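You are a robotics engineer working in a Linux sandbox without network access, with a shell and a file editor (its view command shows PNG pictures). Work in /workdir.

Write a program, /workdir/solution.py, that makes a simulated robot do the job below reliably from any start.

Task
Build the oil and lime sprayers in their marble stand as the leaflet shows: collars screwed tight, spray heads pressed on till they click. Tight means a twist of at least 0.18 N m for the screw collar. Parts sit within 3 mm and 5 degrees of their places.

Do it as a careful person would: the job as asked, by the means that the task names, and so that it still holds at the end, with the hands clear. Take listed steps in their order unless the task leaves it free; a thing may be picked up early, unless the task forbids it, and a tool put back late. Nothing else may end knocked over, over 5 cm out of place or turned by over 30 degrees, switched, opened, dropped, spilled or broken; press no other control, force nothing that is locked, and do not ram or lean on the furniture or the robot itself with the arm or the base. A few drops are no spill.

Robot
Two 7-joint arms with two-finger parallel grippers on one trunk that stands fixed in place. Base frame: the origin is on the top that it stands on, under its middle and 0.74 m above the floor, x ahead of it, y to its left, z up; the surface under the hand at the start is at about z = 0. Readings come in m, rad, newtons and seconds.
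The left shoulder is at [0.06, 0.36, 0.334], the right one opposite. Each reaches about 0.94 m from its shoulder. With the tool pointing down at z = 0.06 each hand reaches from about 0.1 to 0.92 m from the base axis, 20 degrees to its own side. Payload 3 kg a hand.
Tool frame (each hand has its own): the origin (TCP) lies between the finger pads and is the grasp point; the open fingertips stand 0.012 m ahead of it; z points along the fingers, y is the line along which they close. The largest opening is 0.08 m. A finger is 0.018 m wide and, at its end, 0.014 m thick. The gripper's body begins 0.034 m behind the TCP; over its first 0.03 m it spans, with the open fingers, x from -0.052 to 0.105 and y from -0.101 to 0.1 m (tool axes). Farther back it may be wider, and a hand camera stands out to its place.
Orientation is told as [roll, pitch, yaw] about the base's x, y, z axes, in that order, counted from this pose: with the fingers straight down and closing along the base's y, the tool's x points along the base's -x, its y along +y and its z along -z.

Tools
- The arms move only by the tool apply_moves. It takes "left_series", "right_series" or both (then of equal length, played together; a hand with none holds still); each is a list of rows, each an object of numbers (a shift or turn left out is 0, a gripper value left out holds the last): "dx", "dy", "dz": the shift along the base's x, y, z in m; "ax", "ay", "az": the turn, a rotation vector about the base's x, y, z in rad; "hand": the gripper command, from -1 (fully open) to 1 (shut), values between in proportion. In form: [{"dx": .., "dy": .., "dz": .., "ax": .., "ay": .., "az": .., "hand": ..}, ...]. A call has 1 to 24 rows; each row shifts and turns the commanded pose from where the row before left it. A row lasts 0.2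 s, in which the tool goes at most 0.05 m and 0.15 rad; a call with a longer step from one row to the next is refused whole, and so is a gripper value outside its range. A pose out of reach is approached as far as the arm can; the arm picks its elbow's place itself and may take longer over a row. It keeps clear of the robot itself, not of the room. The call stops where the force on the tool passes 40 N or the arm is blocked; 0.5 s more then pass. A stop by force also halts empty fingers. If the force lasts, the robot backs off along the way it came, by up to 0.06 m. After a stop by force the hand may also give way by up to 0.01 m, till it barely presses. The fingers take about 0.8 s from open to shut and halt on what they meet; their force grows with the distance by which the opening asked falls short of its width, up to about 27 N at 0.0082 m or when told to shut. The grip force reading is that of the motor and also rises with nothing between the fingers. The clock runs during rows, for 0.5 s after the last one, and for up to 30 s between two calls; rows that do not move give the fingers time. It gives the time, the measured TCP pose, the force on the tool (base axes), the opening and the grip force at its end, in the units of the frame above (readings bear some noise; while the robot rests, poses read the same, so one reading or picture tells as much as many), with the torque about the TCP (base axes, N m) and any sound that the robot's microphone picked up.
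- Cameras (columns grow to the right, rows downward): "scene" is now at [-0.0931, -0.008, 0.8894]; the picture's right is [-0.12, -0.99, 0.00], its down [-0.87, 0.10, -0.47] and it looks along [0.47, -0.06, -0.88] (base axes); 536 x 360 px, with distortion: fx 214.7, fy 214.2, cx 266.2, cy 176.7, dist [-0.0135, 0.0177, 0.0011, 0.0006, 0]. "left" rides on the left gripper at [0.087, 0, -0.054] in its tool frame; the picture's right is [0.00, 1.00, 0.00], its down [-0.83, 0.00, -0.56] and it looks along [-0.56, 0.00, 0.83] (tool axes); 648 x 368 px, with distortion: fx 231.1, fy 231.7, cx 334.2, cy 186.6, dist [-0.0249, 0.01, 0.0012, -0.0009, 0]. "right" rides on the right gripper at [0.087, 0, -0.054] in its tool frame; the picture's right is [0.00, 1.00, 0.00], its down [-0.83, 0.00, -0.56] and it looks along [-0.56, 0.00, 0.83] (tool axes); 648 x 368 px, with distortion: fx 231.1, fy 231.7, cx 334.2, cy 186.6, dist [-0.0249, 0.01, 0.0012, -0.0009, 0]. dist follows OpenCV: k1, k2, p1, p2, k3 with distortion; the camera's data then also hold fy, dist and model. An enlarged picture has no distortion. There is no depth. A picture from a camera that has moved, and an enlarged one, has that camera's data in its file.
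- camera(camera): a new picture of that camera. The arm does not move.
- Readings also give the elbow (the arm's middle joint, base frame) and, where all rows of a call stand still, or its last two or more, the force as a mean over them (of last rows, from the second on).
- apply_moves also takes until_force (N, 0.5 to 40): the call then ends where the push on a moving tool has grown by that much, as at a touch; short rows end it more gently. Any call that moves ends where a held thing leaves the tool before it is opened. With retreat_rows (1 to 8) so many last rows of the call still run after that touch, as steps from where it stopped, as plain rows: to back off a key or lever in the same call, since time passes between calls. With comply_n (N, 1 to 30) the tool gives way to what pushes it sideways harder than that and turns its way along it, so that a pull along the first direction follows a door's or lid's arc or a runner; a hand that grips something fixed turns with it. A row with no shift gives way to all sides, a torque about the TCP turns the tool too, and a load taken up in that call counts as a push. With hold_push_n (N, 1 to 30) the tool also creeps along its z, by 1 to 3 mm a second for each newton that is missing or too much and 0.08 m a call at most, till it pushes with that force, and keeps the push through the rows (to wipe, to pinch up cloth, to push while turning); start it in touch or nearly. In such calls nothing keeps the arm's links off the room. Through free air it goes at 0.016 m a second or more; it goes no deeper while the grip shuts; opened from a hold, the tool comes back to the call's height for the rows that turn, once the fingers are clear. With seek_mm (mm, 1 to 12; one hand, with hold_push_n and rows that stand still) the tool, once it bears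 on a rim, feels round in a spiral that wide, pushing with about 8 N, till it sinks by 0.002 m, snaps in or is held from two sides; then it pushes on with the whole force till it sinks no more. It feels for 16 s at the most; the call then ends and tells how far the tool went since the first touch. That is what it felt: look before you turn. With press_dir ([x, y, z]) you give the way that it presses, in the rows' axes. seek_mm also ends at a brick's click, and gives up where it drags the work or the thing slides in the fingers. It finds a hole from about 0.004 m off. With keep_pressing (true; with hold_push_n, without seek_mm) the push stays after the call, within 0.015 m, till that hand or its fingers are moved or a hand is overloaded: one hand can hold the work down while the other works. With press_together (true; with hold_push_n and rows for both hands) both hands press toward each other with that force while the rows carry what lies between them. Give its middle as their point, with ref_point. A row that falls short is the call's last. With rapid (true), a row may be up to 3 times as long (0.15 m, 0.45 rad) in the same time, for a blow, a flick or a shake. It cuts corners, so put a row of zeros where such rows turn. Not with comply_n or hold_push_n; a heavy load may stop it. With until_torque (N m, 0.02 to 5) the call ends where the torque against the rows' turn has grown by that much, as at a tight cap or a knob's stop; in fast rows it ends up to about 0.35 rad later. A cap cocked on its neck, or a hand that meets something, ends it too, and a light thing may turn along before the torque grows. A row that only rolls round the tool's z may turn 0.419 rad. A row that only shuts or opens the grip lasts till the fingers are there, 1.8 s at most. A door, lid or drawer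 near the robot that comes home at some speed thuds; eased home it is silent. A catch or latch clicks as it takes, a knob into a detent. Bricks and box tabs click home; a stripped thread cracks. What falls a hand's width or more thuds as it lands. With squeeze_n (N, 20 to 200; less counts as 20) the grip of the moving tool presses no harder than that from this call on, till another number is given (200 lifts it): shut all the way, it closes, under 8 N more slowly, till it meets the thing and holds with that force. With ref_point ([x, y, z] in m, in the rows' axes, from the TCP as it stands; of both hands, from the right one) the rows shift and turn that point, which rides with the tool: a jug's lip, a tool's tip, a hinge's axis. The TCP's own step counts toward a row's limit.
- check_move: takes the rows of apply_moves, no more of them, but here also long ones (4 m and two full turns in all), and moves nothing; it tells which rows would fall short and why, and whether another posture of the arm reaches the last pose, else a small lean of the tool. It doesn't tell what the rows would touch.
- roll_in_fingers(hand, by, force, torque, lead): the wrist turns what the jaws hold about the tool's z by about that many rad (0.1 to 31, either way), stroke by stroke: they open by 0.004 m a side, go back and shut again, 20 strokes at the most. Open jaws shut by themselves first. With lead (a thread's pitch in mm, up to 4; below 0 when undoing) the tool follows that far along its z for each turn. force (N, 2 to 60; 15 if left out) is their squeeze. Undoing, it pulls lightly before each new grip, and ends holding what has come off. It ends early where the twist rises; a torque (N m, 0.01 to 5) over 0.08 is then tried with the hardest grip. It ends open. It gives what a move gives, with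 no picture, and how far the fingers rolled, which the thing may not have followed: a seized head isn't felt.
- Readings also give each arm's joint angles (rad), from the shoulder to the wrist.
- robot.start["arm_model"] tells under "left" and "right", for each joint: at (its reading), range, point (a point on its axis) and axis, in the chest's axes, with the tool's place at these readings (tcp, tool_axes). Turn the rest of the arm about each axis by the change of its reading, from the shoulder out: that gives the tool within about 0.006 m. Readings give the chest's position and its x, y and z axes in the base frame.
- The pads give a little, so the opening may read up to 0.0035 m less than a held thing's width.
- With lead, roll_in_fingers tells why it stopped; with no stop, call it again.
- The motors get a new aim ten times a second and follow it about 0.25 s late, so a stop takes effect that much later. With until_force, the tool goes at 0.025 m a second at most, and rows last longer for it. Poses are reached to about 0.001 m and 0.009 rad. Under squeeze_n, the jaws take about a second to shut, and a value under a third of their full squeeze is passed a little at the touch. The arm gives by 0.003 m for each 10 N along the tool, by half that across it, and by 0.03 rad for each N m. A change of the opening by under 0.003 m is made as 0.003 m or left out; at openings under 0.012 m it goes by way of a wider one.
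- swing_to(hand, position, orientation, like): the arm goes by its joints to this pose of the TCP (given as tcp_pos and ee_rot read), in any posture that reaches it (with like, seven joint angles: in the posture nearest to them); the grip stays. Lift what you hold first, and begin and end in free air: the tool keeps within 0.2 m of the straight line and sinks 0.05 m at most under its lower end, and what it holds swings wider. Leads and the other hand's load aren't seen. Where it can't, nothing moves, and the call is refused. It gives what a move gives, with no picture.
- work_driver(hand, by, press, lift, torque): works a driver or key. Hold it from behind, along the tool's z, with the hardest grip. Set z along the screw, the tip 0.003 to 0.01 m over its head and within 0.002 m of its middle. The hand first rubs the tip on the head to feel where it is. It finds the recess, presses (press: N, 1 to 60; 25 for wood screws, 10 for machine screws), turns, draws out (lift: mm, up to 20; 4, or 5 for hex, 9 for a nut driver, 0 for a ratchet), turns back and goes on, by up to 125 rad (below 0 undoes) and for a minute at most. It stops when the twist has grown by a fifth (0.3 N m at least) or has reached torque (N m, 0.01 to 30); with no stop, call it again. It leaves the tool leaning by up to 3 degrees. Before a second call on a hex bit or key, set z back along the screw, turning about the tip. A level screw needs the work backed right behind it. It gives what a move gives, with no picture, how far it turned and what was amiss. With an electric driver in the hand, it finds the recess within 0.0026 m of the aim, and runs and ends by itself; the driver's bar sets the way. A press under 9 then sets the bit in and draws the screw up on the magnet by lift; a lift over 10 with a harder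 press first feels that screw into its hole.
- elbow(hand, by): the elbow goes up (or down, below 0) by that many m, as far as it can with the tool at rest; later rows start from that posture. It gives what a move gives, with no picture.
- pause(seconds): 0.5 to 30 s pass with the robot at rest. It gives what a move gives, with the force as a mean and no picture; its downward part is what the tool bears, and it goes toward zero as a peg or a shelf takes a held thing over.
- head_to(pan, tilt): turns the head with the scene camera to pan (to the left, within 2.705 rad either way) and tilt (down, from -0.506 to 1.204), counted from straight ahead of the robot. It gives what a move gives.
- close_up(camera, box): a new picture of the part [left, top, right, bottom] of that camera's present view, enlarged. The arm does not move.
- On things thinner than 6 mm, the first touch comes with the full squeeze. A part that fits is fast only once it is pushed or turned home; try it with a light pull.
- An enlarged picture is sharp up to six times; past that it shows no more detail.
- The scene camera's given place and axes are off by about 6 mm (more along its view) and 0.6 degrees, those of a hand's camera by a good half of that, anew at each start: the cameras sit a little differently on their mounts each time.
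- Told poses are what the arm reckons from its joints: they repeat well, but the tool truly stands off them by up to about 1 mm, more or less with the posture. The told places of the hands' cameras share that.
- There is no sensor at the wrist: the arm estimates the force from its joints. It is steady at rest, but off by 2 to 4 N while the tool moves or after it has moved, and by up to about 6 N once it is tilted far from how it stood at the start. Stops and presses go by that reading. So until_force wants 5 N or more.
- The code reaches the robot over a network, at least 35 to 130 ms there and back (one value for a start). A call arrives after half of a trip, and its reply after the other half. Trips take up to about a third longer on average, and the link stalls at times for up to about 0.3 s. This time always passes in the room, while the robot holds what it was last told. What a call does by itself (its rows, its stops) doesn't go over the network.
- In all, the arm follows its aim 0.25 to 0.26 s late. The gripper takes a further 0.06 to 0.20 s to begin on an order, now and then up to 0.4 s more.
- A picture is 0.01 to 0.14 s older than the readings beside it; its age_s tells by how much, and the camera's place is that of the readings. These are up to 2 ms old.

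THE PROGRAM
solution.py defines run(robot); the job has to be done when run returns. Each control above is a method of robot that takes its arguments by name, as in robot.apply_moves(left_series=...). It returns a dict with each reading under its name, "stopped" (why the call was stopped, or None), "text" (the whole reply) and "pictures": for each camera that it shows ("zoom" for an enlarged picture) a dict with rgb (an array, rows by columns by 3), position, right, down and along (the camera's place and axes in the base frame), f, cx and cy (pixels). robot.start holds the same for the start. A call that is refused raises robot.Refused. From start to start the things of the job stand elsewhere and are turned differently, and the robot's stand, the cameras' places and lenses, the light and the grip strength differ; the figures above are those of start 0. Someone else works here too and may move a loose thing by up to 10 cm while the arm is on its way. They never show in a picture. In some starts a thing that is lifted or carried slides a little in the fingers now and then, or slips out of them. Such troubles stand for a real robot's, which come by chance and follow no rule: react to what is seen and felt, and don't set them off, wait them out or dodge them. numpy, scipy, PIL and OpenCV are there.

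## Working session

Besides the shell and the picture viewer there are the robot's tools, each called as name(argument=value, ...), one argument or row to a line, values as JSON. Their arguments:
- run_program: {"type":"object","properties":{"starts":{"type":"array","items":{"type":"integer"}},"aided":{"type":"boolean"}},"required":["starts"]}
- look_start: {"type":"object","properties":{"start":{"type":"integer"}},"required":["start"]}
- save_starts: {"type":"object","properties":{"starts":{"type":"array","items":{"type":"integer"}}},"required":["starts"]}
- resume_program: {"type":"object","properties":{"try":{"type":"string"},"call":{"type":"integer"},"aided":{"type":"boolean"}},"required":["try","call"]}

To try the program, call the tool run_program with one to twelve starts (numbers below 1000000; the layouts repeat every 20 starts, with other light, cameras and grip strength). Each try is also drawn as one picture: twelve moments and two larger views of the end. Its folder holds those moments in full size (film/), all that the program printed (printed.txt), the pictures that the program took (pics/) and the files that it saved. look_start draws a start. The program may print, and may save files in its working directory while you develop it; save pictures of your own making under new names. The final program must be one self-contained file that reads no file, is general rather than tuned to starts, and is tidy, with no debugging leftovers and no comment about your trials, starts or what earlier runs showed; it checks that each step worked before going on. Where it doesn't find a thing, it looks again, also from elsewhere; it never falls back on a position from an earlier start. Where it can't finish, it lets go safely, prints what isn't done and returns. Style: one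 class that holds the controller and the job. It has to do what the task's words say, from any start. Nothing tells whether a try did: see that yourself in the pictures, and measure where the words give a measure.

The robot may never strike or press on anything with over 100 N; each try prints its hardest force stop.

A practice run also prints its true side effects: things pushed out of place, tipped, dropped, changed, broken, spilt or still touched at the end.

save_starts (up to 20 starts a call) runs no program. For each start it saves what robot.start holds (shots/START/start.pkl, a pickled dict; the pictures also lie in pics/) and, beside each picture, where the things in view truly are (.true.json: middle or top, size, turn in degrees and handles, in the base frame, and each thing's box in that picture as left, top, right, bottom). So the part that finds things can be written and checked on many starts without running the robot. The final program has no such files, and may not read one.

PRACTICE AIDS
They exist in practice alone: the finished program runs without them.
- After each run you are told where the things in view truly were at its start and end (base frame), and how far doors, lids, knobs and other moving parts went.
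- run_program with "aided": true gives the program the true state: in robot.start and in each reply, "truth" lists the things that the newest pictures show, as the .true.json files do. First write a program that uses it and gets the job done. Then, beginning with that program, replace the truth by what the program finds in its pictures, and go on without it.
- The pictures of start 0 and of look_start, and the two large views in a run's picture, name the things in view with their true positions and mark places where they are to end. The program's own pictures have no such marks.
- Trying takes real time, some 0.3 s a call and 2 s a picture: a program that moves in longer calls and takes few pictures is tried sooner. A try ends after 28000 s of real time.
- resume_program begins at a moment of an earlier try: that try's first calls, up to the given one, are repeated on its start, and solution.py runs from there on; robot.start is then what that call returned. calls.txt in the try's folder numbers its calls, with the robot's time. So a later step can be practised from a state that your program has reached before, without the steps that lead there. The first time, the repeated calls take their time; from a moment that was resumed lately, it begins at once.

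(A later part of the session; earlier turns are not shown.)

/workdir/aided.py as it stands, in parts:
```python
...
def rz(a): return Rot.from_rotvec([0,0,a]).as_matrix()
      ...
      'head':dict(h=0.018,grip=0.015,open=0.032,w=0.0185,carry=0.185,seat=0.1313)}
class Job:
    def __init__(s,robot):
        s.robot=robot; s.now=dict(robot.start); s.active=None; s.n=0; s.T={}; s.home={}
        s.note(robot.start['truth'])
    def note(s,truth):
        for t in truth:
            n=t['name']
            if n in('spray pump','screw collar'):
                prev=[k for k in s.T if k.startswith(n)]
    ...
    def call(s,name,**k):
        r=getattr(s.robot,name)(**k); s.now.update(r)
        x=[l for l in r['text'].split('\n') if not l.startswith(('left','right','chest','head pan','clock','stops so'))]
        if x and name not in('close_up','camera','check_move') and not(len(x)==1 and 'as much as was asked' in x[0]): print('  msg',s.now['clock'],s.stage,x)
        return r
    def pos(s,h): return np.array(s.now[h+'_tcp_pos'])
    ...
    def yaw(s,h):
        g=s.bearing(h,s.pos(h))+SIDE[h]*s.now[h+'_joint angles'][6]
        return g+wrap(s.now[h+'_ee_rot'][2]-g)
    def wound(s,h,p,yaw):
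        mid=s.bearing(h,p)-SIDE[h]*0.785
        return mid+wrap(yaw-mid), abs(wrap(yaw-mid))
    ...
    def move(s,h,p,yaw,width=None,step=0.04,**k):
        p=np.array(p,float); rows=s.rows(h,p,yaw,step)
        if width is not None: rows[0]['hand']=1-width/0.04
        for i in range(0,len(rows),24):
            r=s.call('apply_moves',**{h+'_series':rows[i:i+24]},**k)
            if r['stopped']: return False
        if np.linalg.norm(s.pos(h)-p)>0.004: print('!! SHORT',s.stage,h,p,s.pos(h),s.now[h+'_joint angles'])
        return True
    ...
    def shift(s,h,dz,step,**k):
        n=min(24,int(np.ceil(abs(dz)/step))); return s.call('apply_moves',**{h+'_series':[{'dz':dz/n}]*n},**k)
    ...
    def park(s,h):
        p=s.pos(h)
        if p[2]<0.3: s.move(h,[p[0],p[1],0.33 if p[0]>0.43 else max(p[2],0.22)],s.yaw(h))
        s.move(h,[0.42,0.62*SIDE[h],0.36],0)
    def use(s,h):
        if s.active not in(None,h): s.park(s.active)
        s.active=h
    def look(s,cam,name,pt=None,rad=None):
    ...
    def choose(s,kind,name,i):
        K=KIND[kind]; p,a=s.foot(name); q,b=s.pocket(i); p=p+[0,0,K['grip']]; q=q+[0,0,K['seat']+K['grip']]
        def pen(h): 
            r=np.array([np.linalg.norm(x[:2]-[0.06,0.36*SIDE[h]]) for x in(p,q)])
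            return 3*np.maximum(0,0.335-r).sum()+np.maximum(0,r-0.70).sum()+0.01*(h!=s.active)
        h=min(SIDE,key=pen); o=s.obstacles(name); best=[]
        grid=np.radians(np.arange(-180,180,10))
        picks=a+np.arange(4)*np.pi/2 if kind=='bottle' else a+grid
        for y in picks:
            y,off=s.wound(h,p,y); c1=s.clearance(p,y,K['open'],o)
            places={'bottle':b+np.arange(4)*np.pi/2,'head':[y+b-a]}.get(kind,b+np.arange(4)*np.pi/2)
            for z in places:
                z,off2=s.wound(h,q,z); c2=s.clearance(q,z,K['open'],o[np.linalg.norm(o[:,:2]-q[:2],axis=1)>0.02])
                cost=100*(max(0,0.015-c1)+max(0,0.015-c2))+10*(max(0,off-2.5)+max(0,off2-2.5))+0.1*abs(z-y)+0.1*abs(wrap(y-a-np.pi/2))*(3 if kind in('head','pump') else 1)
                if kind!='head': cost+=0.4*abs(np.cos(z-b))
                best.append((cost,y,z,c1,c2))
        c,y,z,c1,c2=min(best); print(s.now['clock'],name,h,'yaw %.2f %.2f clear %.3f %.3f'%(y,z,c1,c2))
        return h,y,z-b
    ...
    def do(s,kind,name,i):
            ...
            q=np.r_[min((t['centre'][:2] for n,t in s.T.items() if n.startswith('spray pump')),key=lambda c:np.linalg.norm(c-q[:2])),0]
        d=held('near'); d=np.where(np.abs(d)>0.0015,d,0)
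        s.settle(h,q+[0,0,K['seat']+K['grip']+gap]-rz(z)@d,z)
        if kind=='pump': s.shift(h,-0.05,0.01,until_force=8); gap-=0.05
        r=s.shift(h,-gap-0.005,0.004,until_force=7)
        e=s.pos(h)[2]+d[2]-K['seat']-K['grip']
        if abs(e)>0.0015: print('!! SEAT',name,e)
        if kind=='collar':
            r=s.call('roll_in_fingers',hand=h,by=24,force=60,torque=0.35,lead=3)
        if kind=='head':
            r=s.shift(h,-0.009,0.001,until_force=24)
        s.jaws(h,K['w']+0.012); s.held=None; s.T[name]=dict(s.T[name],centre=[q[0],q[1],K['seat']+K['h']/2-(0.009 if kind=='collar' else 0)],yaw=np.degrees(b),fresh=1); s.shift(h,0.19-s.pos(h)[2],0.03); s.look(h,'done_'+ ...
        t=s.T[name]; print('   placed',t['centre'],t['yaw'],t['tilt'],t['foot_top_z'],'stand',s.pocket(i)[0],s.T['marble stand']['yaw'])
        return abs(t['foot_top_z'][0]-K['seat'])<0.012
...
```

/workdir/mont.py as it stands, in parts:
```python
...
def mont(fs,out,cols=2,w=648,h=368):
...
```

```bash
cd /workdir && d=$(ls -d runs/* | tail -1); head -c 1800 $d/log.txt; echo; echo ......; cut -c1-330 $d/log.txt | sed 's/{.*text.://' | head -60
```

```text
left [ 0.24   -0.294   0.0185] -3.0 0.08 {'stopped': None, 'text': 'every row is in reach', 'every row is in reach': '', 'pictures': {}}
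left [ 0.24   -0.294   0.0185] -2.25 0.09 {'stopped': None, 'text': 'every row is in reach', 'every row is in reach': '', 'pictures': {}}
left [ 0.24   -0.294   0.0185] -1.5 0.23 {'stopped': None, 'text': 'left hand would fall short: row 1, 2 (row 1: the arm would meet the other arm; short by 0.018 m and 0.087 rad; no clear posture reaches the last pose from here; it does with the tool turned by [-0.017, 0.262, 0.0] rad about the base axes)', 'left hand would fall short': 'row 1, 2 (row 1: the arm would meet the other arm; short by 0.018 m and 0.087 rad; no clear posture reaches the last pose from here; it does with the tool turned by [-0.017, 0.262, 0.0] rad about the base axes)', 'pictures': {}}
left [ 0.24   -0.294   0.0185] -0.75 0.22 {'stopped': None, 'text': "left hand would fall short: row 2 (row 2: the arm would meet the robot's body; short by 0.086 m and 0.0 rad; no clear posture reaches the last pose from here; it does with the tool turned by [-0.192, 0.175, 0.0] rad about the base axes)", 'left hand would fall short': "row 2 (row 2: the arm would meet the robot's body; short by 0.086 m and 0.0 rad; no clear posture reaches the last pose from here; it does with the tool turned by [-0.192, 0.175, 0.0] rad about the base axes)", 'pictures': {}}
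left [ 0.24   -0.294   0.0185] 0.0 0.2 {'stopped': None, 'text': "left hand would fall short: row 2 (row 2: the arm would meet the robot's body; short by 0.085 m and 0.0 rad; no clear posture reaches the last pose from here; it does with the tool turned by [-0.192, 0.192, 0.0] rad about the base axes)", 'left hand would fall short': "row 2 (row 2: the arm would meet the robot's body; sho
......
left [ 0.24   -0.294   0.0185] -3.0 0.08  'every row is in reach', 'every row is in reach': '', 'pictures': {}}
left [ 0.24   -0.294   0.0185] -2.25 0.09  'every row is in reach', 'every row is in reach': '', 'pictures': {}}
left [ 0.24   -0.294   0.0185] -1.5 0.23  'left hand would fall short: row 1, 2 (row 1: the arm would meet the other arm; short by 0.018 m and 0.087 rad; no clear posture reaches the last pose from here; it does with the tool turned by [-0.017, 0.262, 0.0] rad about the base axes)', 'left hand would fall
left [ 0.24   -0.294   0.0185] -0.75 0.22  "left hand would fall short: row 2 (row 2: the arm would meet the robot's body; short by 0.086 m and 0.0 rad; no clear posture reaches the last pose from here; it does with the tool turned by [-0.192, 0.175, 0.0] rad about the base axes)", 'left hand would fall 
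left [ 0.24   -0.294   0.0185] 0.0 0.2  "left hand would fall short: row 2 (row 2: the arm would meet the robot's body; short by 0.085 m and 0.0 rad; no clear posture reaches the last pose from here; it does with the tool turned by [-0.192, 0.192, 0.0] rad about the base axes)", 'left hand would fall sho
left [ 0.24   -0.294   0.0185] 0.75 0.24  'left hand would fall short: row 1, 2 (row 1: the arm would meet the other arm; short by 0.014 m and 0.035 rad; no clear posture reaches the last pose from here; it does with the tool turned by [-0.175, 0.192, 0.0] rad about the base axes)', 'left hand would fall
left [ 0.24   -0.294   0.0185] -4.78 0.49  "left hand would fall short: row 2 (row 2: the arm would meet the robot's body; short by 0.095 m and 0.0 rad; no clear posture reaches the last pose from here; it does with the tool turned by [0.017, 0.262, 0.0] rad about the base axes)", 'left hand would fall s
left [ 0.24   -0.294   0.0185] -4.03 0.41  "left hand would fall short: row 2 (row 2: the arm would meet the robot's body; short by 0.097 m and 0.0 rad; no clear posture reaches the last pose from here; it does with the tool turned by [-0.157, 0.209, 0.0] rad about the base axes)", 'left hand would fall 
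left [ 0.24   -0.294   0.0185] -3.28 0.08  'every row is in reach', 'every row is in reach': '', 'pictures': {}}
right [ 0.24   -0.294   0.0185] 3.28 0.5  'right hand would fall short: row 1, 2 (row 1: joint 2, 4 at its end (1 is at the shoulder); short by 0.053 m and 0.541 rad; another posture of the arm reaches the last pose)', 'right hand would fall short': 'row 1, 2 (row 1: joint 2, 4 at its end (1 is at the sh
right [ 0.24   -0.294   0.0185] 4.03 0.41  "right hand would fall short: row 1, 2 (row 1: the arm would meet the robot's body; short by 0.057 m and 0.698 rad; another posture of the arm reaches the last pose)", 'right hand would fall short': "row 1, 2 (row 1: the arm would meet the robot's body; short by
right [ 0.24   -0.294   0.0185] -1.5 0.19  'right hand would fall short: row 1, 2 (row 1: joint 2, 4 at its end (1 is at the shoulder); short by 0.053 m and 0.244 rad; no clear posture reaches the last pose from here; it does with the tool turned by [-0.017, 0.262, 0.0] rad about the base axes)', 'right 
right [ 0.24   -0.294   0.0185] -0.75 0.19  'right hand would fall short: row 1, 2 (row 1: joint 2, 4 at its end (1 is at the shoulder); short by 0.053 m and 0.122 rad; no clear posture reaches the last pose from here; it does with the tool turned by [-0.192, 0.175, 0.0] rad about the base axes)', 'right
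right [ 0.24   -0.294   0.0185] 0.0 0.19  'right hand would fall short: row 1, 2 (row 1: joint 2, 4 at its end (1 is at the shoulder); short by 0.053 m and 0.0 rad; no clear posture reaches the last pose from here; it does with the tool turned by [0.0, 0.262, 0.0] rad about the base axes)', 'right hand w
right [ 0.24   -0.294   0.0185] 0.75 0.19  'right hand would fall short: row 1, 2 (row 1: joint 2, 4 at its end (1 is at the shoulder); short by 0.053 m and 0.122 rad; no clear posture reaches the last pose from here; it does with the tool turned by [-0.175, 0.192, 0.0] rad about the base axes)', 'right 
right [ 0.24   -0.294   0.0185] 1.5 0.19  'right hand would fall short: row 1, 2 (row 1: joint 2, 4 at its end (1 is at the shoulder); short by 0.053 m and 0.244 rad; no clear posture reaches the last pose from here; it does with the tool turned by [-0.262, 0.017, 0.0] rad about the base axes)', 'right h
right [ 0.24   -0.294   0.0185] 2.25 0.25  'right hand would fall short: row 1, 2 (row 1: joint 2, 4 at its end (1 is at the shoulder); short by 0.052 m and 0.349 rad; no clear posture reaches the last pose from here; it does with the tool turned by [-0.157, 0.209, 0.0] rad about the base axes)', 'right 
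right [ 0.24   -0.294   0.0185] 3.0 0.3  'right hand would fall short: row 1, 2 (row 1: joint 2, 4 at its end (1 is at the shoulder); short by 0.053 m and 0.489 rad; another posture of the arm reaches the last pose)', 'right hand would fall short': 'row 1, 2 (row 1: joint 2, 4 at its end (1 is at the sho
left [ 0.216  -0.218   0.0185] -3.0 0.09  'every row is in reach', 'every row is in reach': '', 'pictures': {}}
left [ 0.216  -0.218   0.0185] -2.25 0.09  'every row is in reach', 'every row is in reach': '', 'pictures': {}}
left [ 0.216  -0.218   0.0185] -1.5 0.22  'left hand would fall short: row 1 (row 1: the arm would meet the other arm; short by 0.007 m and 0.035 rad; another posture of the arm reaches the last pose)', 'left hand would fall short': 'row 1 (row 1: the arm would meet the other arm; short by 0.007 m and 0.
left [ 0.216  -0.218   0.0185] -0.75 0.2  'every row is in reach', 'every row is in reach': '', 'pictures': {}}
left [ 0.216  -0.218   0.0185] 0.0 0.07  'every row is in reach', 'every row is in reach': '', 'pictures': {}}
left [ 0.216  -0.218   0.0185] 0.75 0.22  "left hand would fall short: row 2 (row 2: the arm would meet the robot's body; short by 0.066 m and 0.0 rad; no clear posture reaches the last pose from here; it does with the tool turned by [-0.262, 0.017, 0.0] rad about the base axes)", 'left hand would fall s
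left [ 0.216  -0.218   0.0185] -4.78 0.48  'left hand would fall short: row 1 (row 1: the arm would meet the other arm; short by 0.009 m and 0.175 rad; another posture of the arm reaches the last pose)', 'left hand would fall short': 'row 1 (row 1: the arm would meet the other arm; short by 0.009 m and 0
left [ 0.216  -0.218   0.0185] -4.03 0.48  'left hand would fall short: row 1 (row 1: the arm would meet the other arm; short by 0.01 m and 0.157 rad; another posture of the arm reaches the last pose)', 'left hand would fall short': 'row 1 (row 1: the arm would meet the other arm; short by 0.01 m and 0.1
left [ 0.216  -0.218   0.0185] -3.28 0.09  'every row is in reach', 'every row is in reach': '', 'pictures': {}}
right [ 0.216  -0.218   0.0185] 3.28 0.6  'right hand would fall short: row 1, 2 (row 1: joint 2, 4 at its end (1 is at the shoulder); short by 0.023 m and 0.262 rad; another posture of the arm reaches the last pose)', 'right hand would fall short': 'row 1, 2 (row 1: joint 2, 4 at its end (1 is at the sh
right [ 0.216  -0.218   0.0185] 4.03 0.41  "right hand would fall short: row 1, 2 (row 1: the arm would meet the robot's body; short by 0.028 m and 0.419 rad; another posture of the arm reaches the last pose)", 'right hand would fall short': "row 1, 2 (row 1: the arm would meet the robot's body; short by
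right [ 0.216  -0.218   0.0185] -1.5 0.2  'right hand would fall short: row 1, 2 (row 1: joint 2, 4 at its end (1 is at the shoulder); short by 0.024 m and 0.14 rad; another posture of the arm reaches the last pose)', 'right hand would fall short': 'row 1, 2 (row 1: joint 2, 4 at its end (1 is at the sho
right [ 0.216  -0.218   0.0185] -0.75 0.18  'right hand would fall short: row 1, 2 (row 1: joint 2, 4 at its end (1 is at the shoulder); short by 0.024 m and 0.07 rad; another posture of the arm reaches the last pose)', 'right hand would fall short': 'row 1, 2 (row 1: joint 2, 4 at its end (1 is at the s
right [ 0.216  -0.218   0.0185] 0.0 0.19  'right hand would fall short: row 1, 2 (row 1: joint 2, 4 at its end (1 is at the shoulder); short by 0.024 m and 0.0 rad; another posture of the arm reaches the last pose)', 'right hand would fall short': 'row 1, 2 (row 1: joint 2, 4 at its end (1 is at the shou
right [ 0.216  -0.218   0.0185] 0.75 0.19  'right hand would fall short: row 1, 2 (row 1: joint 2, 4 at its end (1 is at the shoulder); short by 0.024 m and 0.07 rad; no clear posture reaches the last pose from here; it does with the tool turned by [-0.262, 0.017, 0.0] rad about the base axes)', 'right h
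right [ 0.216  -0.218   0.0185] 1.5 0.2  'right hand would fall short: row 1, 2 (row 1: joint 2, 4 at its end (1 is at the shoulder); short by 0.023 m and 0.122 rad; another posture of the arm reaches the last pose)', 'right hand would fall short': 'row 1, 2 (row 1: joint 2, 4 at its end (1 is at the sho
right [ 0.216  -0.218   0.0185] 2.25 0.27  'right hand would fall short: row 1, 2 (row 1: joint 2, 4 at its end (1 is at the shoulder); short by 0.023 m and 0.192 rad; another posture of the arm reaches the last pose)', 'right hand would fall short': 'row 1, 2 (row 1: joint 2, 4 at its end (1 is at the s
right [ 0.216  -0.218   0.0185] 3.0 0.3  'right hand would fall short: row 1, 2 (row 1: joint 2, 4 at its end (1 is at the shoulder); short by 0.023 m and 0.244 rad; another posture of the arm reaches the last pose)', 'right hand would fall short': 'row 1, 2 (row 1: joint 2, 4 at its end (1 is at the sho
right [0.227 0.215 0.019] 3.28 0.09  'every row is in reach', 'every row is in reach': '', 'pictures': {}}
right [0.227 0.215 0.019] 4.03 0.1  'every row is in reach', 'every row is in reach': '', 'pictures': {}}
right [0.227 0.215 0.019] 4.78 0.09  'every row is in reach', 'every row is in reach': '', 'pictures': {}}
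right [0.227 0.215 0.019] -0.75 0.08  'every row is in reach', 'every row is in reach': '', 'pictures': {}}
right [0.227 0.215 0.019] 0.0 0.08  'every row is in reach', 'every row is in reach': '', 'pictures': {}}
right [0.227 0.215 0.019] 0.75 0.07  'every row is in reach', 'every row is in reach': '', 'pictures': {}}
right [0.227 0.215 0.019] 1.5 0.08  'every row is in reach', 'every row is in reach': '', 'pictures': {}}
right [0.227 0.215 0.019] 2.25 0.09  'every row is in reach', 'every row is in reach': '', 'pictures': {}}
right [0.227 0.215 0.019] 3.0 0.09  'every row is in reach', 'every row is in reach': '', 'pictures': {}}
left [0.227 0.215 0.019] -3.0 0.31  'left hand would fall short: row 1, 2 (row 1: joint 2, 4 at its end (1 is at the shoulder); short by 0.013 m and 0.14 rad; another posture of the arm reaches the last pose)', 'left hand would fall short': 'row 1, 2 (row 1: joint 2, 4 at its end (1 is at the shoulder); 
left [0.227 0.215 0.019] -2.25 0.26  'left hand would fall short: row 1, 2 (row 1: joint 2, 4 at its end (1 is at the shoulder); short by 0.013 m and 0.087 rad; another posture of the arm reaches the last pose)', 'left hand would fall short': 'row 1, 2 (row 1: joint 2, 4 at its end (1 is at the shoulder)
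left [0.227 0.215 0.019] -1.5 0.17  'left hand would fall short: row 1, 2 (row 1: joint 2, 4 at its end (1 is at the shoulder); short by 0.013 m and 0.07 rad; another posture of the arm reaches the last pose)', 'left hand would fall short': 'row 1, 2 (row 1: joint 2, 4 at its end (1 is at the shoulder); 
left [0.227 0.215 0.019] -0.75 0.17  'left hand would fall short: row 1, 2 (row 1: joint 2, 4 at its end (1 is at the shoulder); short by 0.013 m and 0.035 rad; another posture of the arm reaches the last pose)', 'left hand would fall short': 'row 1, 2 (row 1: joint 2, 4 at its end (1 is at the shoulder)
left [0.227 0.215 0.019] 0.0 0.21  'left hand would fall short: row 1, 2 (row 1: joint 2, 4 at its end (1 is at the shoulder); short by 0.013 m and 0.0 rad; another posture of the arm reaches the last pose)', 'left hand would fall short': 'row 1, 2 (row 1: joint 2, 4 at its end (1 is at the shoulder); sh
left [0.227 0.215 0.019] 0.75 0.19  'left hand would fall short: row 1, 2 (row 1: joint 2, 4 at its end (1 is at the shoulder); short by 0.013 m and 0.035 rad; another posture of the arm reaches the last pose)', 'left hand would fall short': 'row 1, 2 (row 1: joint 2, 4 at its end (1 is at the shoulder);
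left [0.227 0.215 0.019] 1.5 0.19  'left hand would fall short: row 1, 2 (row 1: joint 2, 4 at its end (1 is at the shoulder); short by 0.014 m and 0.07 rad; another posture of the arm reaches the last pose)', 'left hand would fall short': 'row 1, 2 (row 1: joint 2, 4 at its end (1 is at the shoulder); s
left [0.227 0.215 0.019] -4.03 0.43  "left hand would fall short: row 1, 2 (row 1: the arm would meet the robot's body; short by 0.019 m and 0.297 rad; another posture of the arm reaches the last pose)", 'left hand would fall short': "row 1, 2 (row 1: the arm would meet the robot's body; short by 0.019 m
left [0.227 0.215 0.019] -3.28 0.34  'left hand would fall short: row 1, 2 (row 1: joint 2, 4 at its end (1 is at the shoulder); short by 0.013 m and 0.157 rad; another posture of the arm reaches the last pose)', 'left hand would fall short': 'row 1, 2 (row 1: joint 2, 4 at its end (1 is at the shoulder)
```

```bash
cd /workdir && python3 - <<'E'
import json,glob,numpy as np
for k in range(20):
    T=[]
    for f in glob.glob(f'shots/{k}/pics/*.true.json'): T+=json.load(open(f))['things']
    c={tuple(t['centre'][:2]) for t in T if 'collar' in t['name']}; h={tuple(t['centre'][:2]) for t in T if 'head' in t['name']}
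    ho=[t for t in T if 'holder' in t['name']][0]
    print(k,'collar d',sorted(round(float(np.hypot(x-.06,y+.36)),3) for x,y in c),sorted(c,key=lambda p:p[1])[:1],'hy',ho['yaw'],'head d',sorted(round(float(np.hypot(x-.06,y-.36)),3) for x,y in h))
E
cat > pk.py <<'E'
import pickle,cv2,numpy as np,glob,sys
def load(f):
    p,png,st,T,cam,stage,target=pickle.load(open(f,'rb')); p=dict(p,rgb=cv2.imdecode(png,1)); return p,st,T,cam,stage,target
def bgr(f): return np.ascontiguousarray(load(f)[0]['rgb'][:,:,::-1])
if __name__=='__main__':
    from mont import mont
    cols=int(sys.argv[1]); w=int(sys.argv[2]); ims=[]
    for f in sys.argv[3:]:
        i=bgr(f); cv2.putText(i,f.split('/')[-2][4:]+' '+f.split('/')[-1][:-4],(3,14),0,0.5,(0,0,255),1); ims.append(i)
    mont(ims,'my/m.png',cols,w,int(w*372/648))
E
python3 pk.py 2 648 runs/014_start4/*far_collar* runs/014_start4/*far_pump* runs/014_start4/v00[23]*
```

```text
0 collar d [0.221, 0.228] [(0.281, -0.349)] hy -81.0 head d [0.292]
1 collar d [0.239, 0.282] [(0.27, -0.246)] hy -87.0 head d [0.237, 0.279]
2 collar d [0.244, 0.293] [(0.273, -0.241)] hy -92.0 head d [0.241, 0.299]
3 collar d [0.247, 0.284] [(0.28, -0.248)] hy -83.0 head d [0.248, 0.29]
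4 collar d [0.192, 0.211] [(0.24, -0.294)] hy -73.0 head d [0.221, 0.28]
5 collar d [0.248, 0.294] [(0.28, -0.245)] hy -90.0 head d [0.242, 0.29]
6 collar d [0.278, 0.331] [(0.283, -0.194)] hy -89.0 head d [0.222, 0.25]
7 collar d [0.232, 0.266] [(0.282, -0.293)] hy -89.0 head d []
8 collar d [0.258, 0.309] [(0.28, -0.225)] hy -91.0 head d [0.237, 0.279]
9 collar d [0.248, 0.294] [(0.28, -0.245)] hy -90.0 head d [0.241, 0.288]
10 collar d [0.257, 0.309] [(0.278, -0.224)] hy -92.0 head d [0.237, 0.274]
11 collar d [0.245, 0.292] [(0.275, -0.243)] hy -91.0 head d [0.237, 0.279]
12 collar d [0.211, 0.237] [(0.27, -0.337)] hy -92.0 head d [0.292, 0.35]
13 collar d [0.242, 0.309] [(0.222, -0.18)] hy -94.0 head d [0.173, 0.209]
14 collar d [0.252, 0.305] [(0.27, -0.221)] hy -93.0 head d [0.234, 0.276]
15 collar d [0.236, 0.284] [(0.267, -0.246)] hy -90.0 head d [0.237, 0.279]
16 collar d [0.213, 0.246] [(0.271, -0.332)] hy -98.0 head d [0.308, 0.378]
17 collar d [0.182, 0.223] [(0.23, -0.295)] hy -90.0 head d [0.211, 0.275]
18 collar d [0.25, 0.315] [(0.23, -0.177)] hy -93.0 head d []
19 collar d [0.162, 0.183] [(0.221, -0.338)] hy -84.0 head d [0.26, 0.325]
```

View /workdir/my/m.png

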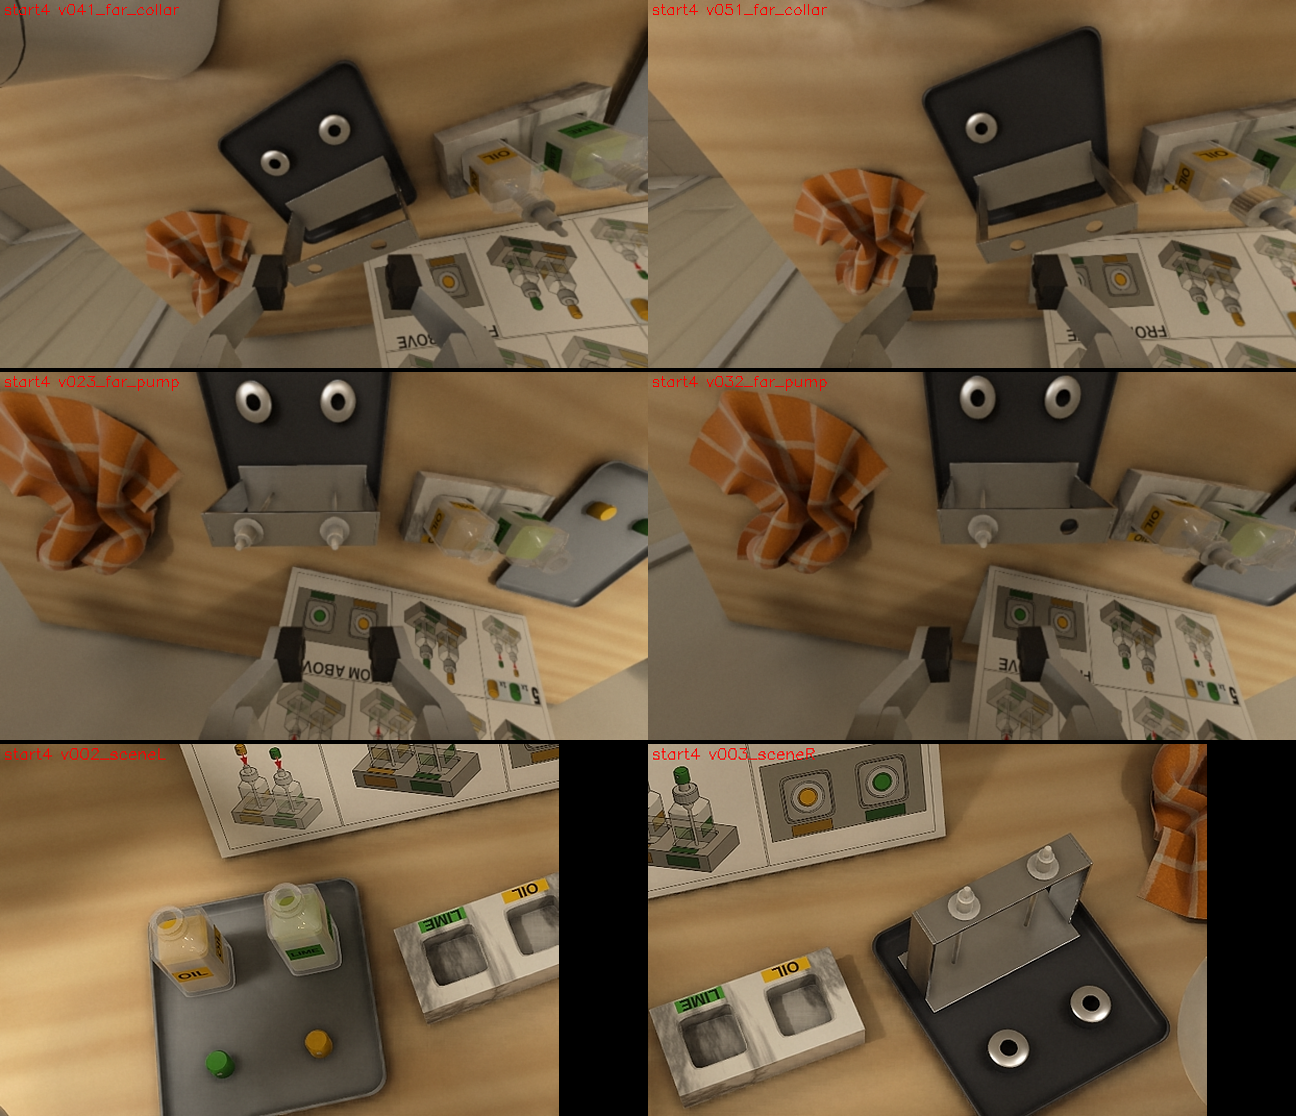

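```bash
cd /workdir && python3 - <<'E'
s=open('/workdir/aided.py').read().split("def run(robot)")[0]
s+='''
def run(robot):
    j=Job(robot); j.stage='x'
    for h in SIDE: j.park(h)
    j.move('right',[0.25,-0.75,0.36],-0.8)
    f=open('log.txt','w')
    for h,p in(('left',[0.221,-0.338,0.0185]),('left',[0.23,-0.295,0.0185]),('left',[0.24,-0.294,0.0185]),('right',[0.221,-0.338,0.0185]),('right',[0.177,0.233,0.019])):
        j.use(h); p=np.array(p)
        j.move(h,[0.38,-0.1*SIDE[h],0.28],0)
        ys=np.arange(-3.1,3.11,0.2)
        print(h,p,'yaw -3.1 .. 3.1 step .2',file=f)
        for lean in (0,0.12,0.25,0.4):
          for mode in (('y',) if lean==0 else ('y','-y','out')):
            line=''
            for y in ys:
                y=j.wound(h,p,y)[0]; p0=j.pos(h); up=p+[0,0,0.1]
                ax={'y':rz(y)@[0,1,0],'-y':rz(y)@[0,-1,0]}.get(mode)
                if ax is None:
                    d=p-[0.06,0.36*np.sign(p[1]),p[2]]; d/=np.linalg.norm(d); ax=np.cross([0,0,1],d)
                rows=[dict(az=y-j.yaw(h)),dict(dx=up[0]-p0[0],dy=up[1]-p0[1],dz=up[2]-p0[2],ax=ax[0]*lean,ay=ax[1]*lean),dict(dz=-0.1)]
                rows=[{k:float(v) for k,v in r.items()} for r in rows]
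                t=robot.check_move(**{h+'_series':rows})['text']
                line+='.' if t.startswith('every') else 'b' if "robot's body" in t else 'a' if 'other arm' in t else 'j'
            print('%.2f %-4s'%(lean,mode),line,file=f,flush=True)
'''
open('/workdir/solution.py','w').write(s)
E
```

```text
(no output)
```

run_program(
  starts=[19],
  aided=true,
)

```text
start 19: the program ran to its end; ended at 89 s after 1610 calls; force stops 0; side effects: none; picture: runs/016_start19/film.png
truly, at the start (base frame, m): marble stand middle [0.249, -0.09, 0.015], turned 158.0 degrees; oil sprayer bottle middle [0.317, 0.167, 0.056], turned -90.0 degrees; spray pump middle [0.302, -0.252, 0.074], turned -84.0 degrees; lime juice bottle middle [0.317, 0.077, 0.056], turned -90.0 degrees; spray pump middle [0.31, -0.324, 0.074], turned -84.0 degrees; screw collar middle [0.212, -0.258, 0.012], turned -84.0 degrees; yellow spray head middle [0.229, 0.082, 0.013], turned -90.0 degrees; screw collar middle [0.221, -0.338, 0.012], turned -84.0 degrees; green spray head middle [0.229, 0.162, 0.013], turned -90.0 degrees; sprayer leaflet middle [0.525, -0.096, 0.133], turned -90.0 degrees; orange napkin middle [0.414, -0.525, 0.019], its own corners [[0.477, -0.49, 0.018], [0.509, -0.611, 0.021], [0.394, -0.645, 0.001], [0.337, -0.42, 0.001]], 38% lying open; pump holder middle [0.306, -0.288, 0.056], turned -84.0 degrees; black tray middle [0.261, -0.293, 0.007], turned -84.0 degrees
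truly, at the end (base frame, m): marble stand middle [0.249, -0.09, 0.015], turned 158.0 degrees; oil sprayer bottle middle [0.317, 0.167, 0.056], turned -90.0 degrees; spray pump middle [0.302, -0.252, 0.074], turned -84.0 degrees; lime juice bottle middle [0.317, 0.077, 0.056], turned -90.0 degrees; spray pump middle [0.31, -0.324, 0.074], turned -84.0 degrees; screw collar middle [0.212, -0.258, 0.012], turned -84.0 degrees; yellow spray head middle [0.229, 0.082, 0.013], turned -90.0 degrees; screw collar middle [0.221, -0.338, 0.012], turned -84.0 degrees; green spray head middle [0.229, 0.162, 0.013], turned -90.0 degrees; grey tray middle [0.277, 0.122, 0.007], turned -90.0 degrees; sprayer leaflet middle [0.525, -0.096, 0.133], turned -90.0 degrees
```

```bash
cd /workdir && d=$(ls -d runs/* | tail -1); cat $d/log.txt
```

```text
left [ 0.221  -0.338   0.0185] yaw -3.1 .. 3.1 step .2
0.00 y    aaaaaaaaaaaaaaaaaaaaaaaaaaaaaaaa
0.12 y    aaaaaaaaaaaaaaaaaaaaaaaaaaaaaaaa
0.12 -y   aaaaaaaaaaaaaaaaaaaaaaaaaaaaaaaa
0.12 out  aaaaaaaaaaaaaaaaaaaaaaaaaaaaaaaa
0.25 y    aaaaaaaaaaaaaaaabbaaabbbaaaaaaaa
0.25 -y   .....bbbbaaaaaaaaaaaaaaaaaaaaaa.
0.25 out  .....bbbbbbb.bbbbbaaabbbbbbb....
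0.40 y    aaaaaaaaaaaaabbbbbbaabbbbaaaaaaa
0.40 -y   ......bbbaaaaaaaaaaaaaaaaaaaa...
0.40 out  ......bbbbb...bbbbbaa.bbbbb.....
left [ 0.23   -0.295   0.0185] yaw -3.1 .. 3.1 step .2
0.00 y    .......bbbbbb..bbaaaa.abbbbbb...
0.12 y    aaaaaaaaaaabb..bbbaaa..bbbbaaaaa
0.12 -y   .......aaaaaaaaaaaaaaaaaaabbb...
0.12 out  .......bbbbbb..bbbaaa..bbbbb....
0.25 y    aaaaaaaaaaaa...bbbbba..bbbaaaaaa
0.25 -y   .......bbbaaaaaaaaaaaaaaaaab....
0.25 out  ........bbbb....bbbaa..bbbbb....
0.40 y    aaaaaaaaaaaa...........bbbbaaaaa
0.40 -y   ........bbbaaaaaaaaaaaaaaaab....
0.40 out  ................................
left [ 0.24   -0.294   0.0185] yaw -3.1 .. 3.1 step .2
0.00 y    .......bbbbb...bbbaaa..abbbb....
0.12 y    aaaaaaaaabbb...bbbbaa..bbbbbbaaa
0.12 -y   ........bbaaa.aaaaaaaaaaabbb....
0.12 out  ........bbbb...bbbbaa..bbbbb....
0.25 y    aaaaaaaaaaab....bbb.a...bbbaaaaa
0.25 -y   ........bbbaaaaaaaaaaaaaaaa.....
0.25 out  .................bb.a...........
0.40 y    aaaaaaaaaaa.............bbbaaaaa
0.40 -y   ........bbbaaaaaaaaaaaaaaaa.....
0.40 out  ................................
right [ 0.221  -0.338   0.0185] yaw -3.1 .. 3.1 step .2
0.00 y    jjjbbbbjjjjjjjjjjjjjjjjjjjjjjjjj
0.12 y    jjjbbbbjjjjjjjjjjjjjjjjjjjjjjjjj
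0.12 -y   jjbbbbbjjjjjjjjjjjjjjjjjjjjjjjjj
0.12 out  jjbbbbbjjjjjjjjjjjjjjjjjjjjjjjjj
0.25 y    jjjbbbbjjjjjjjbjjjjjjjjjjbjjbjjj
0.25 -y   jjbbbbbjjjjjjjjjjjjjjjjjjjjjjjjj
0.25 out  jjbbbbbjjjjjjjjjjjjjjjjjjjjjjjjj
0.40 y    jjjbbbbjjjjbbbbbbbbjjjjjjbbbjjjj
0.40 -y   jbbbbbbjjjjjjjjjjjjjjjjjjjbbbbbj
0.40 out  jbbbbbbbbbbbbbbbbbbbbbbbbbbbbbbj
right [0.177 0.233 0.019] yaw -3.1 .. 3.1 step .2
0.00 y    bbbbbbbbbbaaabb.bbbbbbb........b
0.12 y    aaabbbb.bbbabbb.bbbbbbbb..aaaaaa
0.12 -y   .bbbbbbbbbaaaaaaaabbbbb.........
0.12 out  .bbbbbb..bbabbb.bbbbbbb.........
0.25 y    aaaabbb..bbbbbb..bbbbbaaaaaaaaaa
0.25 -y   .bbbbbbbbaaaaaaaaaabbbb.........
0.25 out  .bbbbbb..bbbbbb..bbbbbb.........
0.40 y    aaaabbb...bbbb...bbbaabaaaaaaaaa
0.40 -y   .bbbbaaaaaaaaaaaaaabbb..........
0.40 out  ..bbbb....bbbb....bbbb..........
```

```bash
cd /workdir
python3 - <<'E'
s=open('/workdir/aided.py').read().split("def run(robot)")[0]
s+='''
def run(robot):
    j=Job(robot); j.stage='x'
    for h in SIDE: j.park(h)
    f=open('log.txt','w')
    ys=np.arange(-3.1,3.11,0.1)
    print(' '*28,''.join('%-10s'%('|%.1f'%y) for y in ys[::10]),file=f)
    j.move('left',[0.38,-0.05,0.28],0)
    for park in ([0.42,-0.62,0.36],[0.50,-0.45,0.50],[0.45,-0.36,0.62]):
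        j.move('right',park,0); print('park',park,j.now['right_joint angles'],file=f)
        j.look('scene','park')
        for p,lean in(([0.221,-0.338,0.0185],0),([0.221,-0.338,0.0185],0.15),([0.221,-0.338,0.0185],-0.15),([0.221,-0.338,0.025],0.3),([0.212,-0.258,0.0185],0),([0.23,-0.295,0.0185],0),([0.24,-0.294,0.0185],0)):
            h='left'; p=np.array(p); line=''
            for y in ys:
                y=j.wound(h,p,y)[0]; p0=j.pos(h); up=p+[0,0,0.1]; ax=rz(y)@[0,1,0]
                rows=[dict(az=y-j.yaw(h)),dict(dx=up[0]-p0[0],dy=up[1]-p0[1],dz=up[2]-p0[2],ax=ax[0]*lean,ay=ax[1]*lean),dict(dz=-0.1)]
                rows=[{k:float(v) for k,v in r.items()} for r in rows]
                t=robot.check_move(**{h+'_series':rows})['text']
                line+='.' if t.startswith('every') else 'b' if "robot's body" in t else 'a' if 'other arm' in t else 'j'
            print('%.3f %.3f %.3f %5.2f    '%(*p,lean),line,file=f,flush=True)
'''
open('/workdir/solution.py','w').write(s)
E
```

```text
(no output)
```

run_program(
  starts=[19],
  aided=true,
)

```text
start 19: the program ran to its end; ended at 67 s after 1332 calls; force stops 0; side effects: none; picture: runs/017_start19/film.png
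truly, at the start (base frame, m): marble stand middle [0.249, -0.09, 0.015], turned 158.0 degrees; oil sprayer bottle middle [0.317, 0.167, 0.056], turned -90.0 degrees; spray pump middle [0.302, -0.252, 0.074], turned -84.0 degrees; lime juice bottle middle [0.317, 0.077, 0.056], turned -90.0 degrees; spray pump middle [0.31, -0.324, 0.074], turned -84.0 degrees; screw collar middle [0.212, -0.258, 0.012], turned -84.0 degrees; yellow spray head middle [0.229, 0.082, 0.013], turned -90.0 degrees; screw collar middle [0.221, -0.338, 0.012], turned -84.0 degrees; green spray head middle [0.229, 0.162, 0.013], turned -90.0 degrees; sprayer leaflet middle [0.525, -0.096, 0.133], turned -90.0 degrees; orange napkin middle [0.414, -0.525, 0.019], its own corners [[0.477, -0.49, 0.018], [0.509, -0.611, 0.021], [0.394, -0.645, 0.001], [0.337, -0.42, 0.001]], 38% lying open; pump holder middle [0.306, -0.288, 0.056], turned -84.0 degrees; black tray middle [0.261, -0.293, 0.007], turned -84.0 degrees
truly, at the end (base frame, m): marble stand middle [0.249, -0.09, 0.015], turned 158.0 degrees; oil sprayer bottle middle [0.317, 0.167, 0.056], turned -90.0 degrees; spray pump middle [0.302, -0.252, 0.074], turned -84.0 degrees; lime juice bottle middle [0.317, 0.077, 0.056], turned -90.0 degrees; spray pump middle [0.31, -0.324, 0.074], turned -84.0 degrees; screw collar middle [0.212, -0.258, 0.012], turned -84.0 degrees; yellow spray head middle [0.229, 0.082, 0.013], turned -90.0 degrees; screw collar middle [0.221, -0.338, 0.012], turned -84.0 degrees; green spray head middle [0.229, 0.162, 0.013], turned -90.0 degrees; sprayer leaflet middle [0.525, -0.096, 0.133], turned -90.0 degrees; grey tray middle [0.277, 0.122, 0.007], turned -90.0 degrees; pump holder middle [0.306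, -0.288, 0.056], turned -84.0 degrees; black tray middle [0.261, -0.293, 0.007], turned -84.0 degrees
```

```bash
cd /workdir && d=$(ls -d runs/* | tail -1); cat $d/log.txt; python3 pk.py 3 536 $d/v*park*
```

```text
                             |-3.1     |-2.1     |-1.1     |-0.1     |0.9      |1.9      |2.9      
park [0.42, -0.62, 0.36] [-0.295, -0.351, -0.304, 2.353, -0.115, 1.127, -0.534]
0.221 -0.338 0.018  0.00     aaaaaaaaaaaaaaaaaaaaaaaaaaaaaaaaaaaaaaaaaajjjjjjjaaaaaaaaaaaaaa
0.221 -0.338 0.018  0.15     aaaaaaaaaaaaaaaaaaaaaaaaaaaaaaaaaaaaaaaaaajjjjjjjaaaaaaaaaaaaaa
0.221 -0.338 0.018 -0.15     aaaaaaaaaaaaaaaaaaaaaaaaaaaaaaaaaaaaaaaaaajjjjjjjaaaaaaaaaaaaaa
0.221 -0.338 0.025  0.30     aaaaaaaaaaaaaaaaaaaaaaaaaaaabbbbbbbbaaaaaajjjjjjjaaaaaaaaaaaaaa
0.212 -0.258 0.018  0.00     ...............baaaaaaaaaaaa...bbbbbaaaaaajjjjjjaaaaaaaaaaab...
0.230 -0.295 0.018  0.00     .............bbbbbbbbbbbbb...bbbbbbaaaaaaajjjjjjjbbbbbbbbb.....
0.240 -0.294 0.018  0.00     ..............bbbbbbbbbb.....bbbbbbbaaaaaajjjjjjjbbbbbbb.......
park [0.5, -0.45, 0.5] [-0.148, -0.344, -0.042, 2.004, -0.016, 1.484, -0.187]
0.221 -0.338 0.018  0.00     aaaaaaaaaaaaaaaaaaaaaaaaaaaaaaaaaaaaaaaaaajjjjjjjaaaaaaaaaaaaaa
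0.221 -0.338 0.018  0.15     aaaaaaaaaaaaaaaaaaaaaaaaaaaaaaaaaaaaaaaaaajjjjjjjaaaaaaaaaaaaaa
0.221 -0.338 0.018 -0.15     aaaaaaaaabbbbbbbaaaaaaaaaaaaaaaaaaaaaaaaaajjjjjjjaaaaaaaaaaaaaa
0.221 -0.338 0.025  0.30     aaaaaaaaaaaaaaaaaaaaaaaa.bbbbbbbbbbbbbaaaajjjjjjjaaaaaaaaaaaaaa
0.212 -0.258 0.018  0.00     ...............bbbbbbbbbbbbb...bbbbbbaaaaajjjjjjabbbbbbbbbbb...
0.230 -0.295 0.018  0.00     .............bbbbbbbbbbbbb...bbbbbbbaaaaaajjjjjjjbbbbbbbbb.....
0.240 -0.294 0.018  0.00     ..............bbbbbbbbbb.....bbbbbbbaaaaaajjjjjjjbbbbbbb.......
park [0.45, -0.36, 0.62] [-0.093, -0.417, 0.065, 1.747, 0.026, 1.81, -0.028]
0.221 -0.338 0.018  0.00     aaaaaaaaaaaaaaaaaaaaaaaaaaaaaaaaaaaaaaaaaajjjjjjjaaaaaaaaaaaaaa
0.221 -0.338 0.018  0.15     aaaaaaaaaaaaaaaaaaaaaaaaaaaaaaaaaaaaaaaaaajjjjjjjaaaaaaaaaaaaaa
0.221 -0.338 0.018 -0.15     a.........bbbbbbbaaaaaaaaaaaaaaaaaaaaaaaaajjjjjjjaaaaaaaaaaaaaa
0.221 -0.338 0.025  0.30     aaaaaaaaaaaaaaaaaaaaaaa..bbbbbbbbbbbbbbaaajjjjjjjaaaaaaaaaaaaaa
0.212 -0.258 0.018  0.00     ...............bbbbbbbbbbbbb...bbbbbbaaaaajjjjjjabbbbbbbbbbb...
0.230 -0.295 0.018  0.00     .............bbaaaaaabbbbb...bbbbbbbaaaaaajjjjjjjbaaaaabbb.....
0.240 -0.294 0.018  0.00     ..............aaaaaaaaaa.....bbbbbbbaaaaaajjjjjjjbbbbbbb.......
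```

View /workdir/my/m.png

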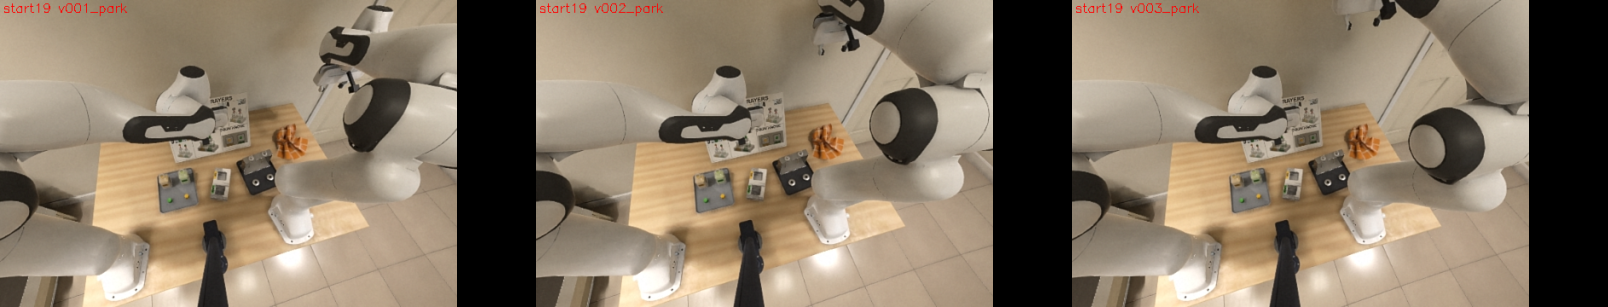

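```bash
cd /workdir && python3 - <<'E'
s=open('aided.py').read()
s=s.replace("s.move(h,[0.42,0.62*SIDE[h],0.36],0)","s.move(h,[0.48,0.44*SIDE[h],0.52],0)")
s=s.replace("class Job:","""LOG=open('log.txt','w'); _p=print
def print(*a):
    _p(*a,file=LOG,flush=True)
    if str(a[0]).startswith('!!') and 'over' not in a and 'near' not in a: _p(*a)
class Job:""")
s=s.replace("        c,y,z,c1,c2=min(best); print(","""        s.use(h); tried={}
        for c,y,z,c1,c2 in sorted(best):
            if y not in tried:
                p0=s.pos(h); rows=[dict(az=y-s.yaw(h),dx=p[0]-p0[0],dy=p[1]-p0[1],dz=p[2]+0.2-p0[2]),dict(dz=-0.2)]
                tried[y]=s.robot.check_move(**{h+'_series':[{k:float(v) for k,v in r.items()} for r in rows]})['text'].startswith('every')
            if tried[y]: break
        if c1<0.002: print('!! TIGHT',name,c1)
        print(""")
s=s.replace("""            r=s.call('roll_in_fingers',hand=h,by=24,force=60,torque=0.35,lead=3)
""","""            for _ in range(4):
                r=s.call('roll_in_fingers',hand=h,by=24,force=60,torque=0.3,lead=3)
                if 'torque asked' in r['text']: break
""")
s=s.replace("""            r=s.shift(h,-0.009,0.001,until_force=24)
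""","""            if e>0.004:
                r=s.call('apply_moves',**{h+'_series':[{}]*3},hold_push_n=24,seek_mm=3); print('seek',s.pos(h)-q,s.now[h+'_contact_force'])
            if 'snap' not in r['text']: r=s.shift(h,-0.009,0.001,until_force=24)
            if 'snap' not in r['text']: print('!! NO SNAP')
""")
open('aided.py','w').write(s)
E
cp aided.py solution.py
```

```text
(no output)
```

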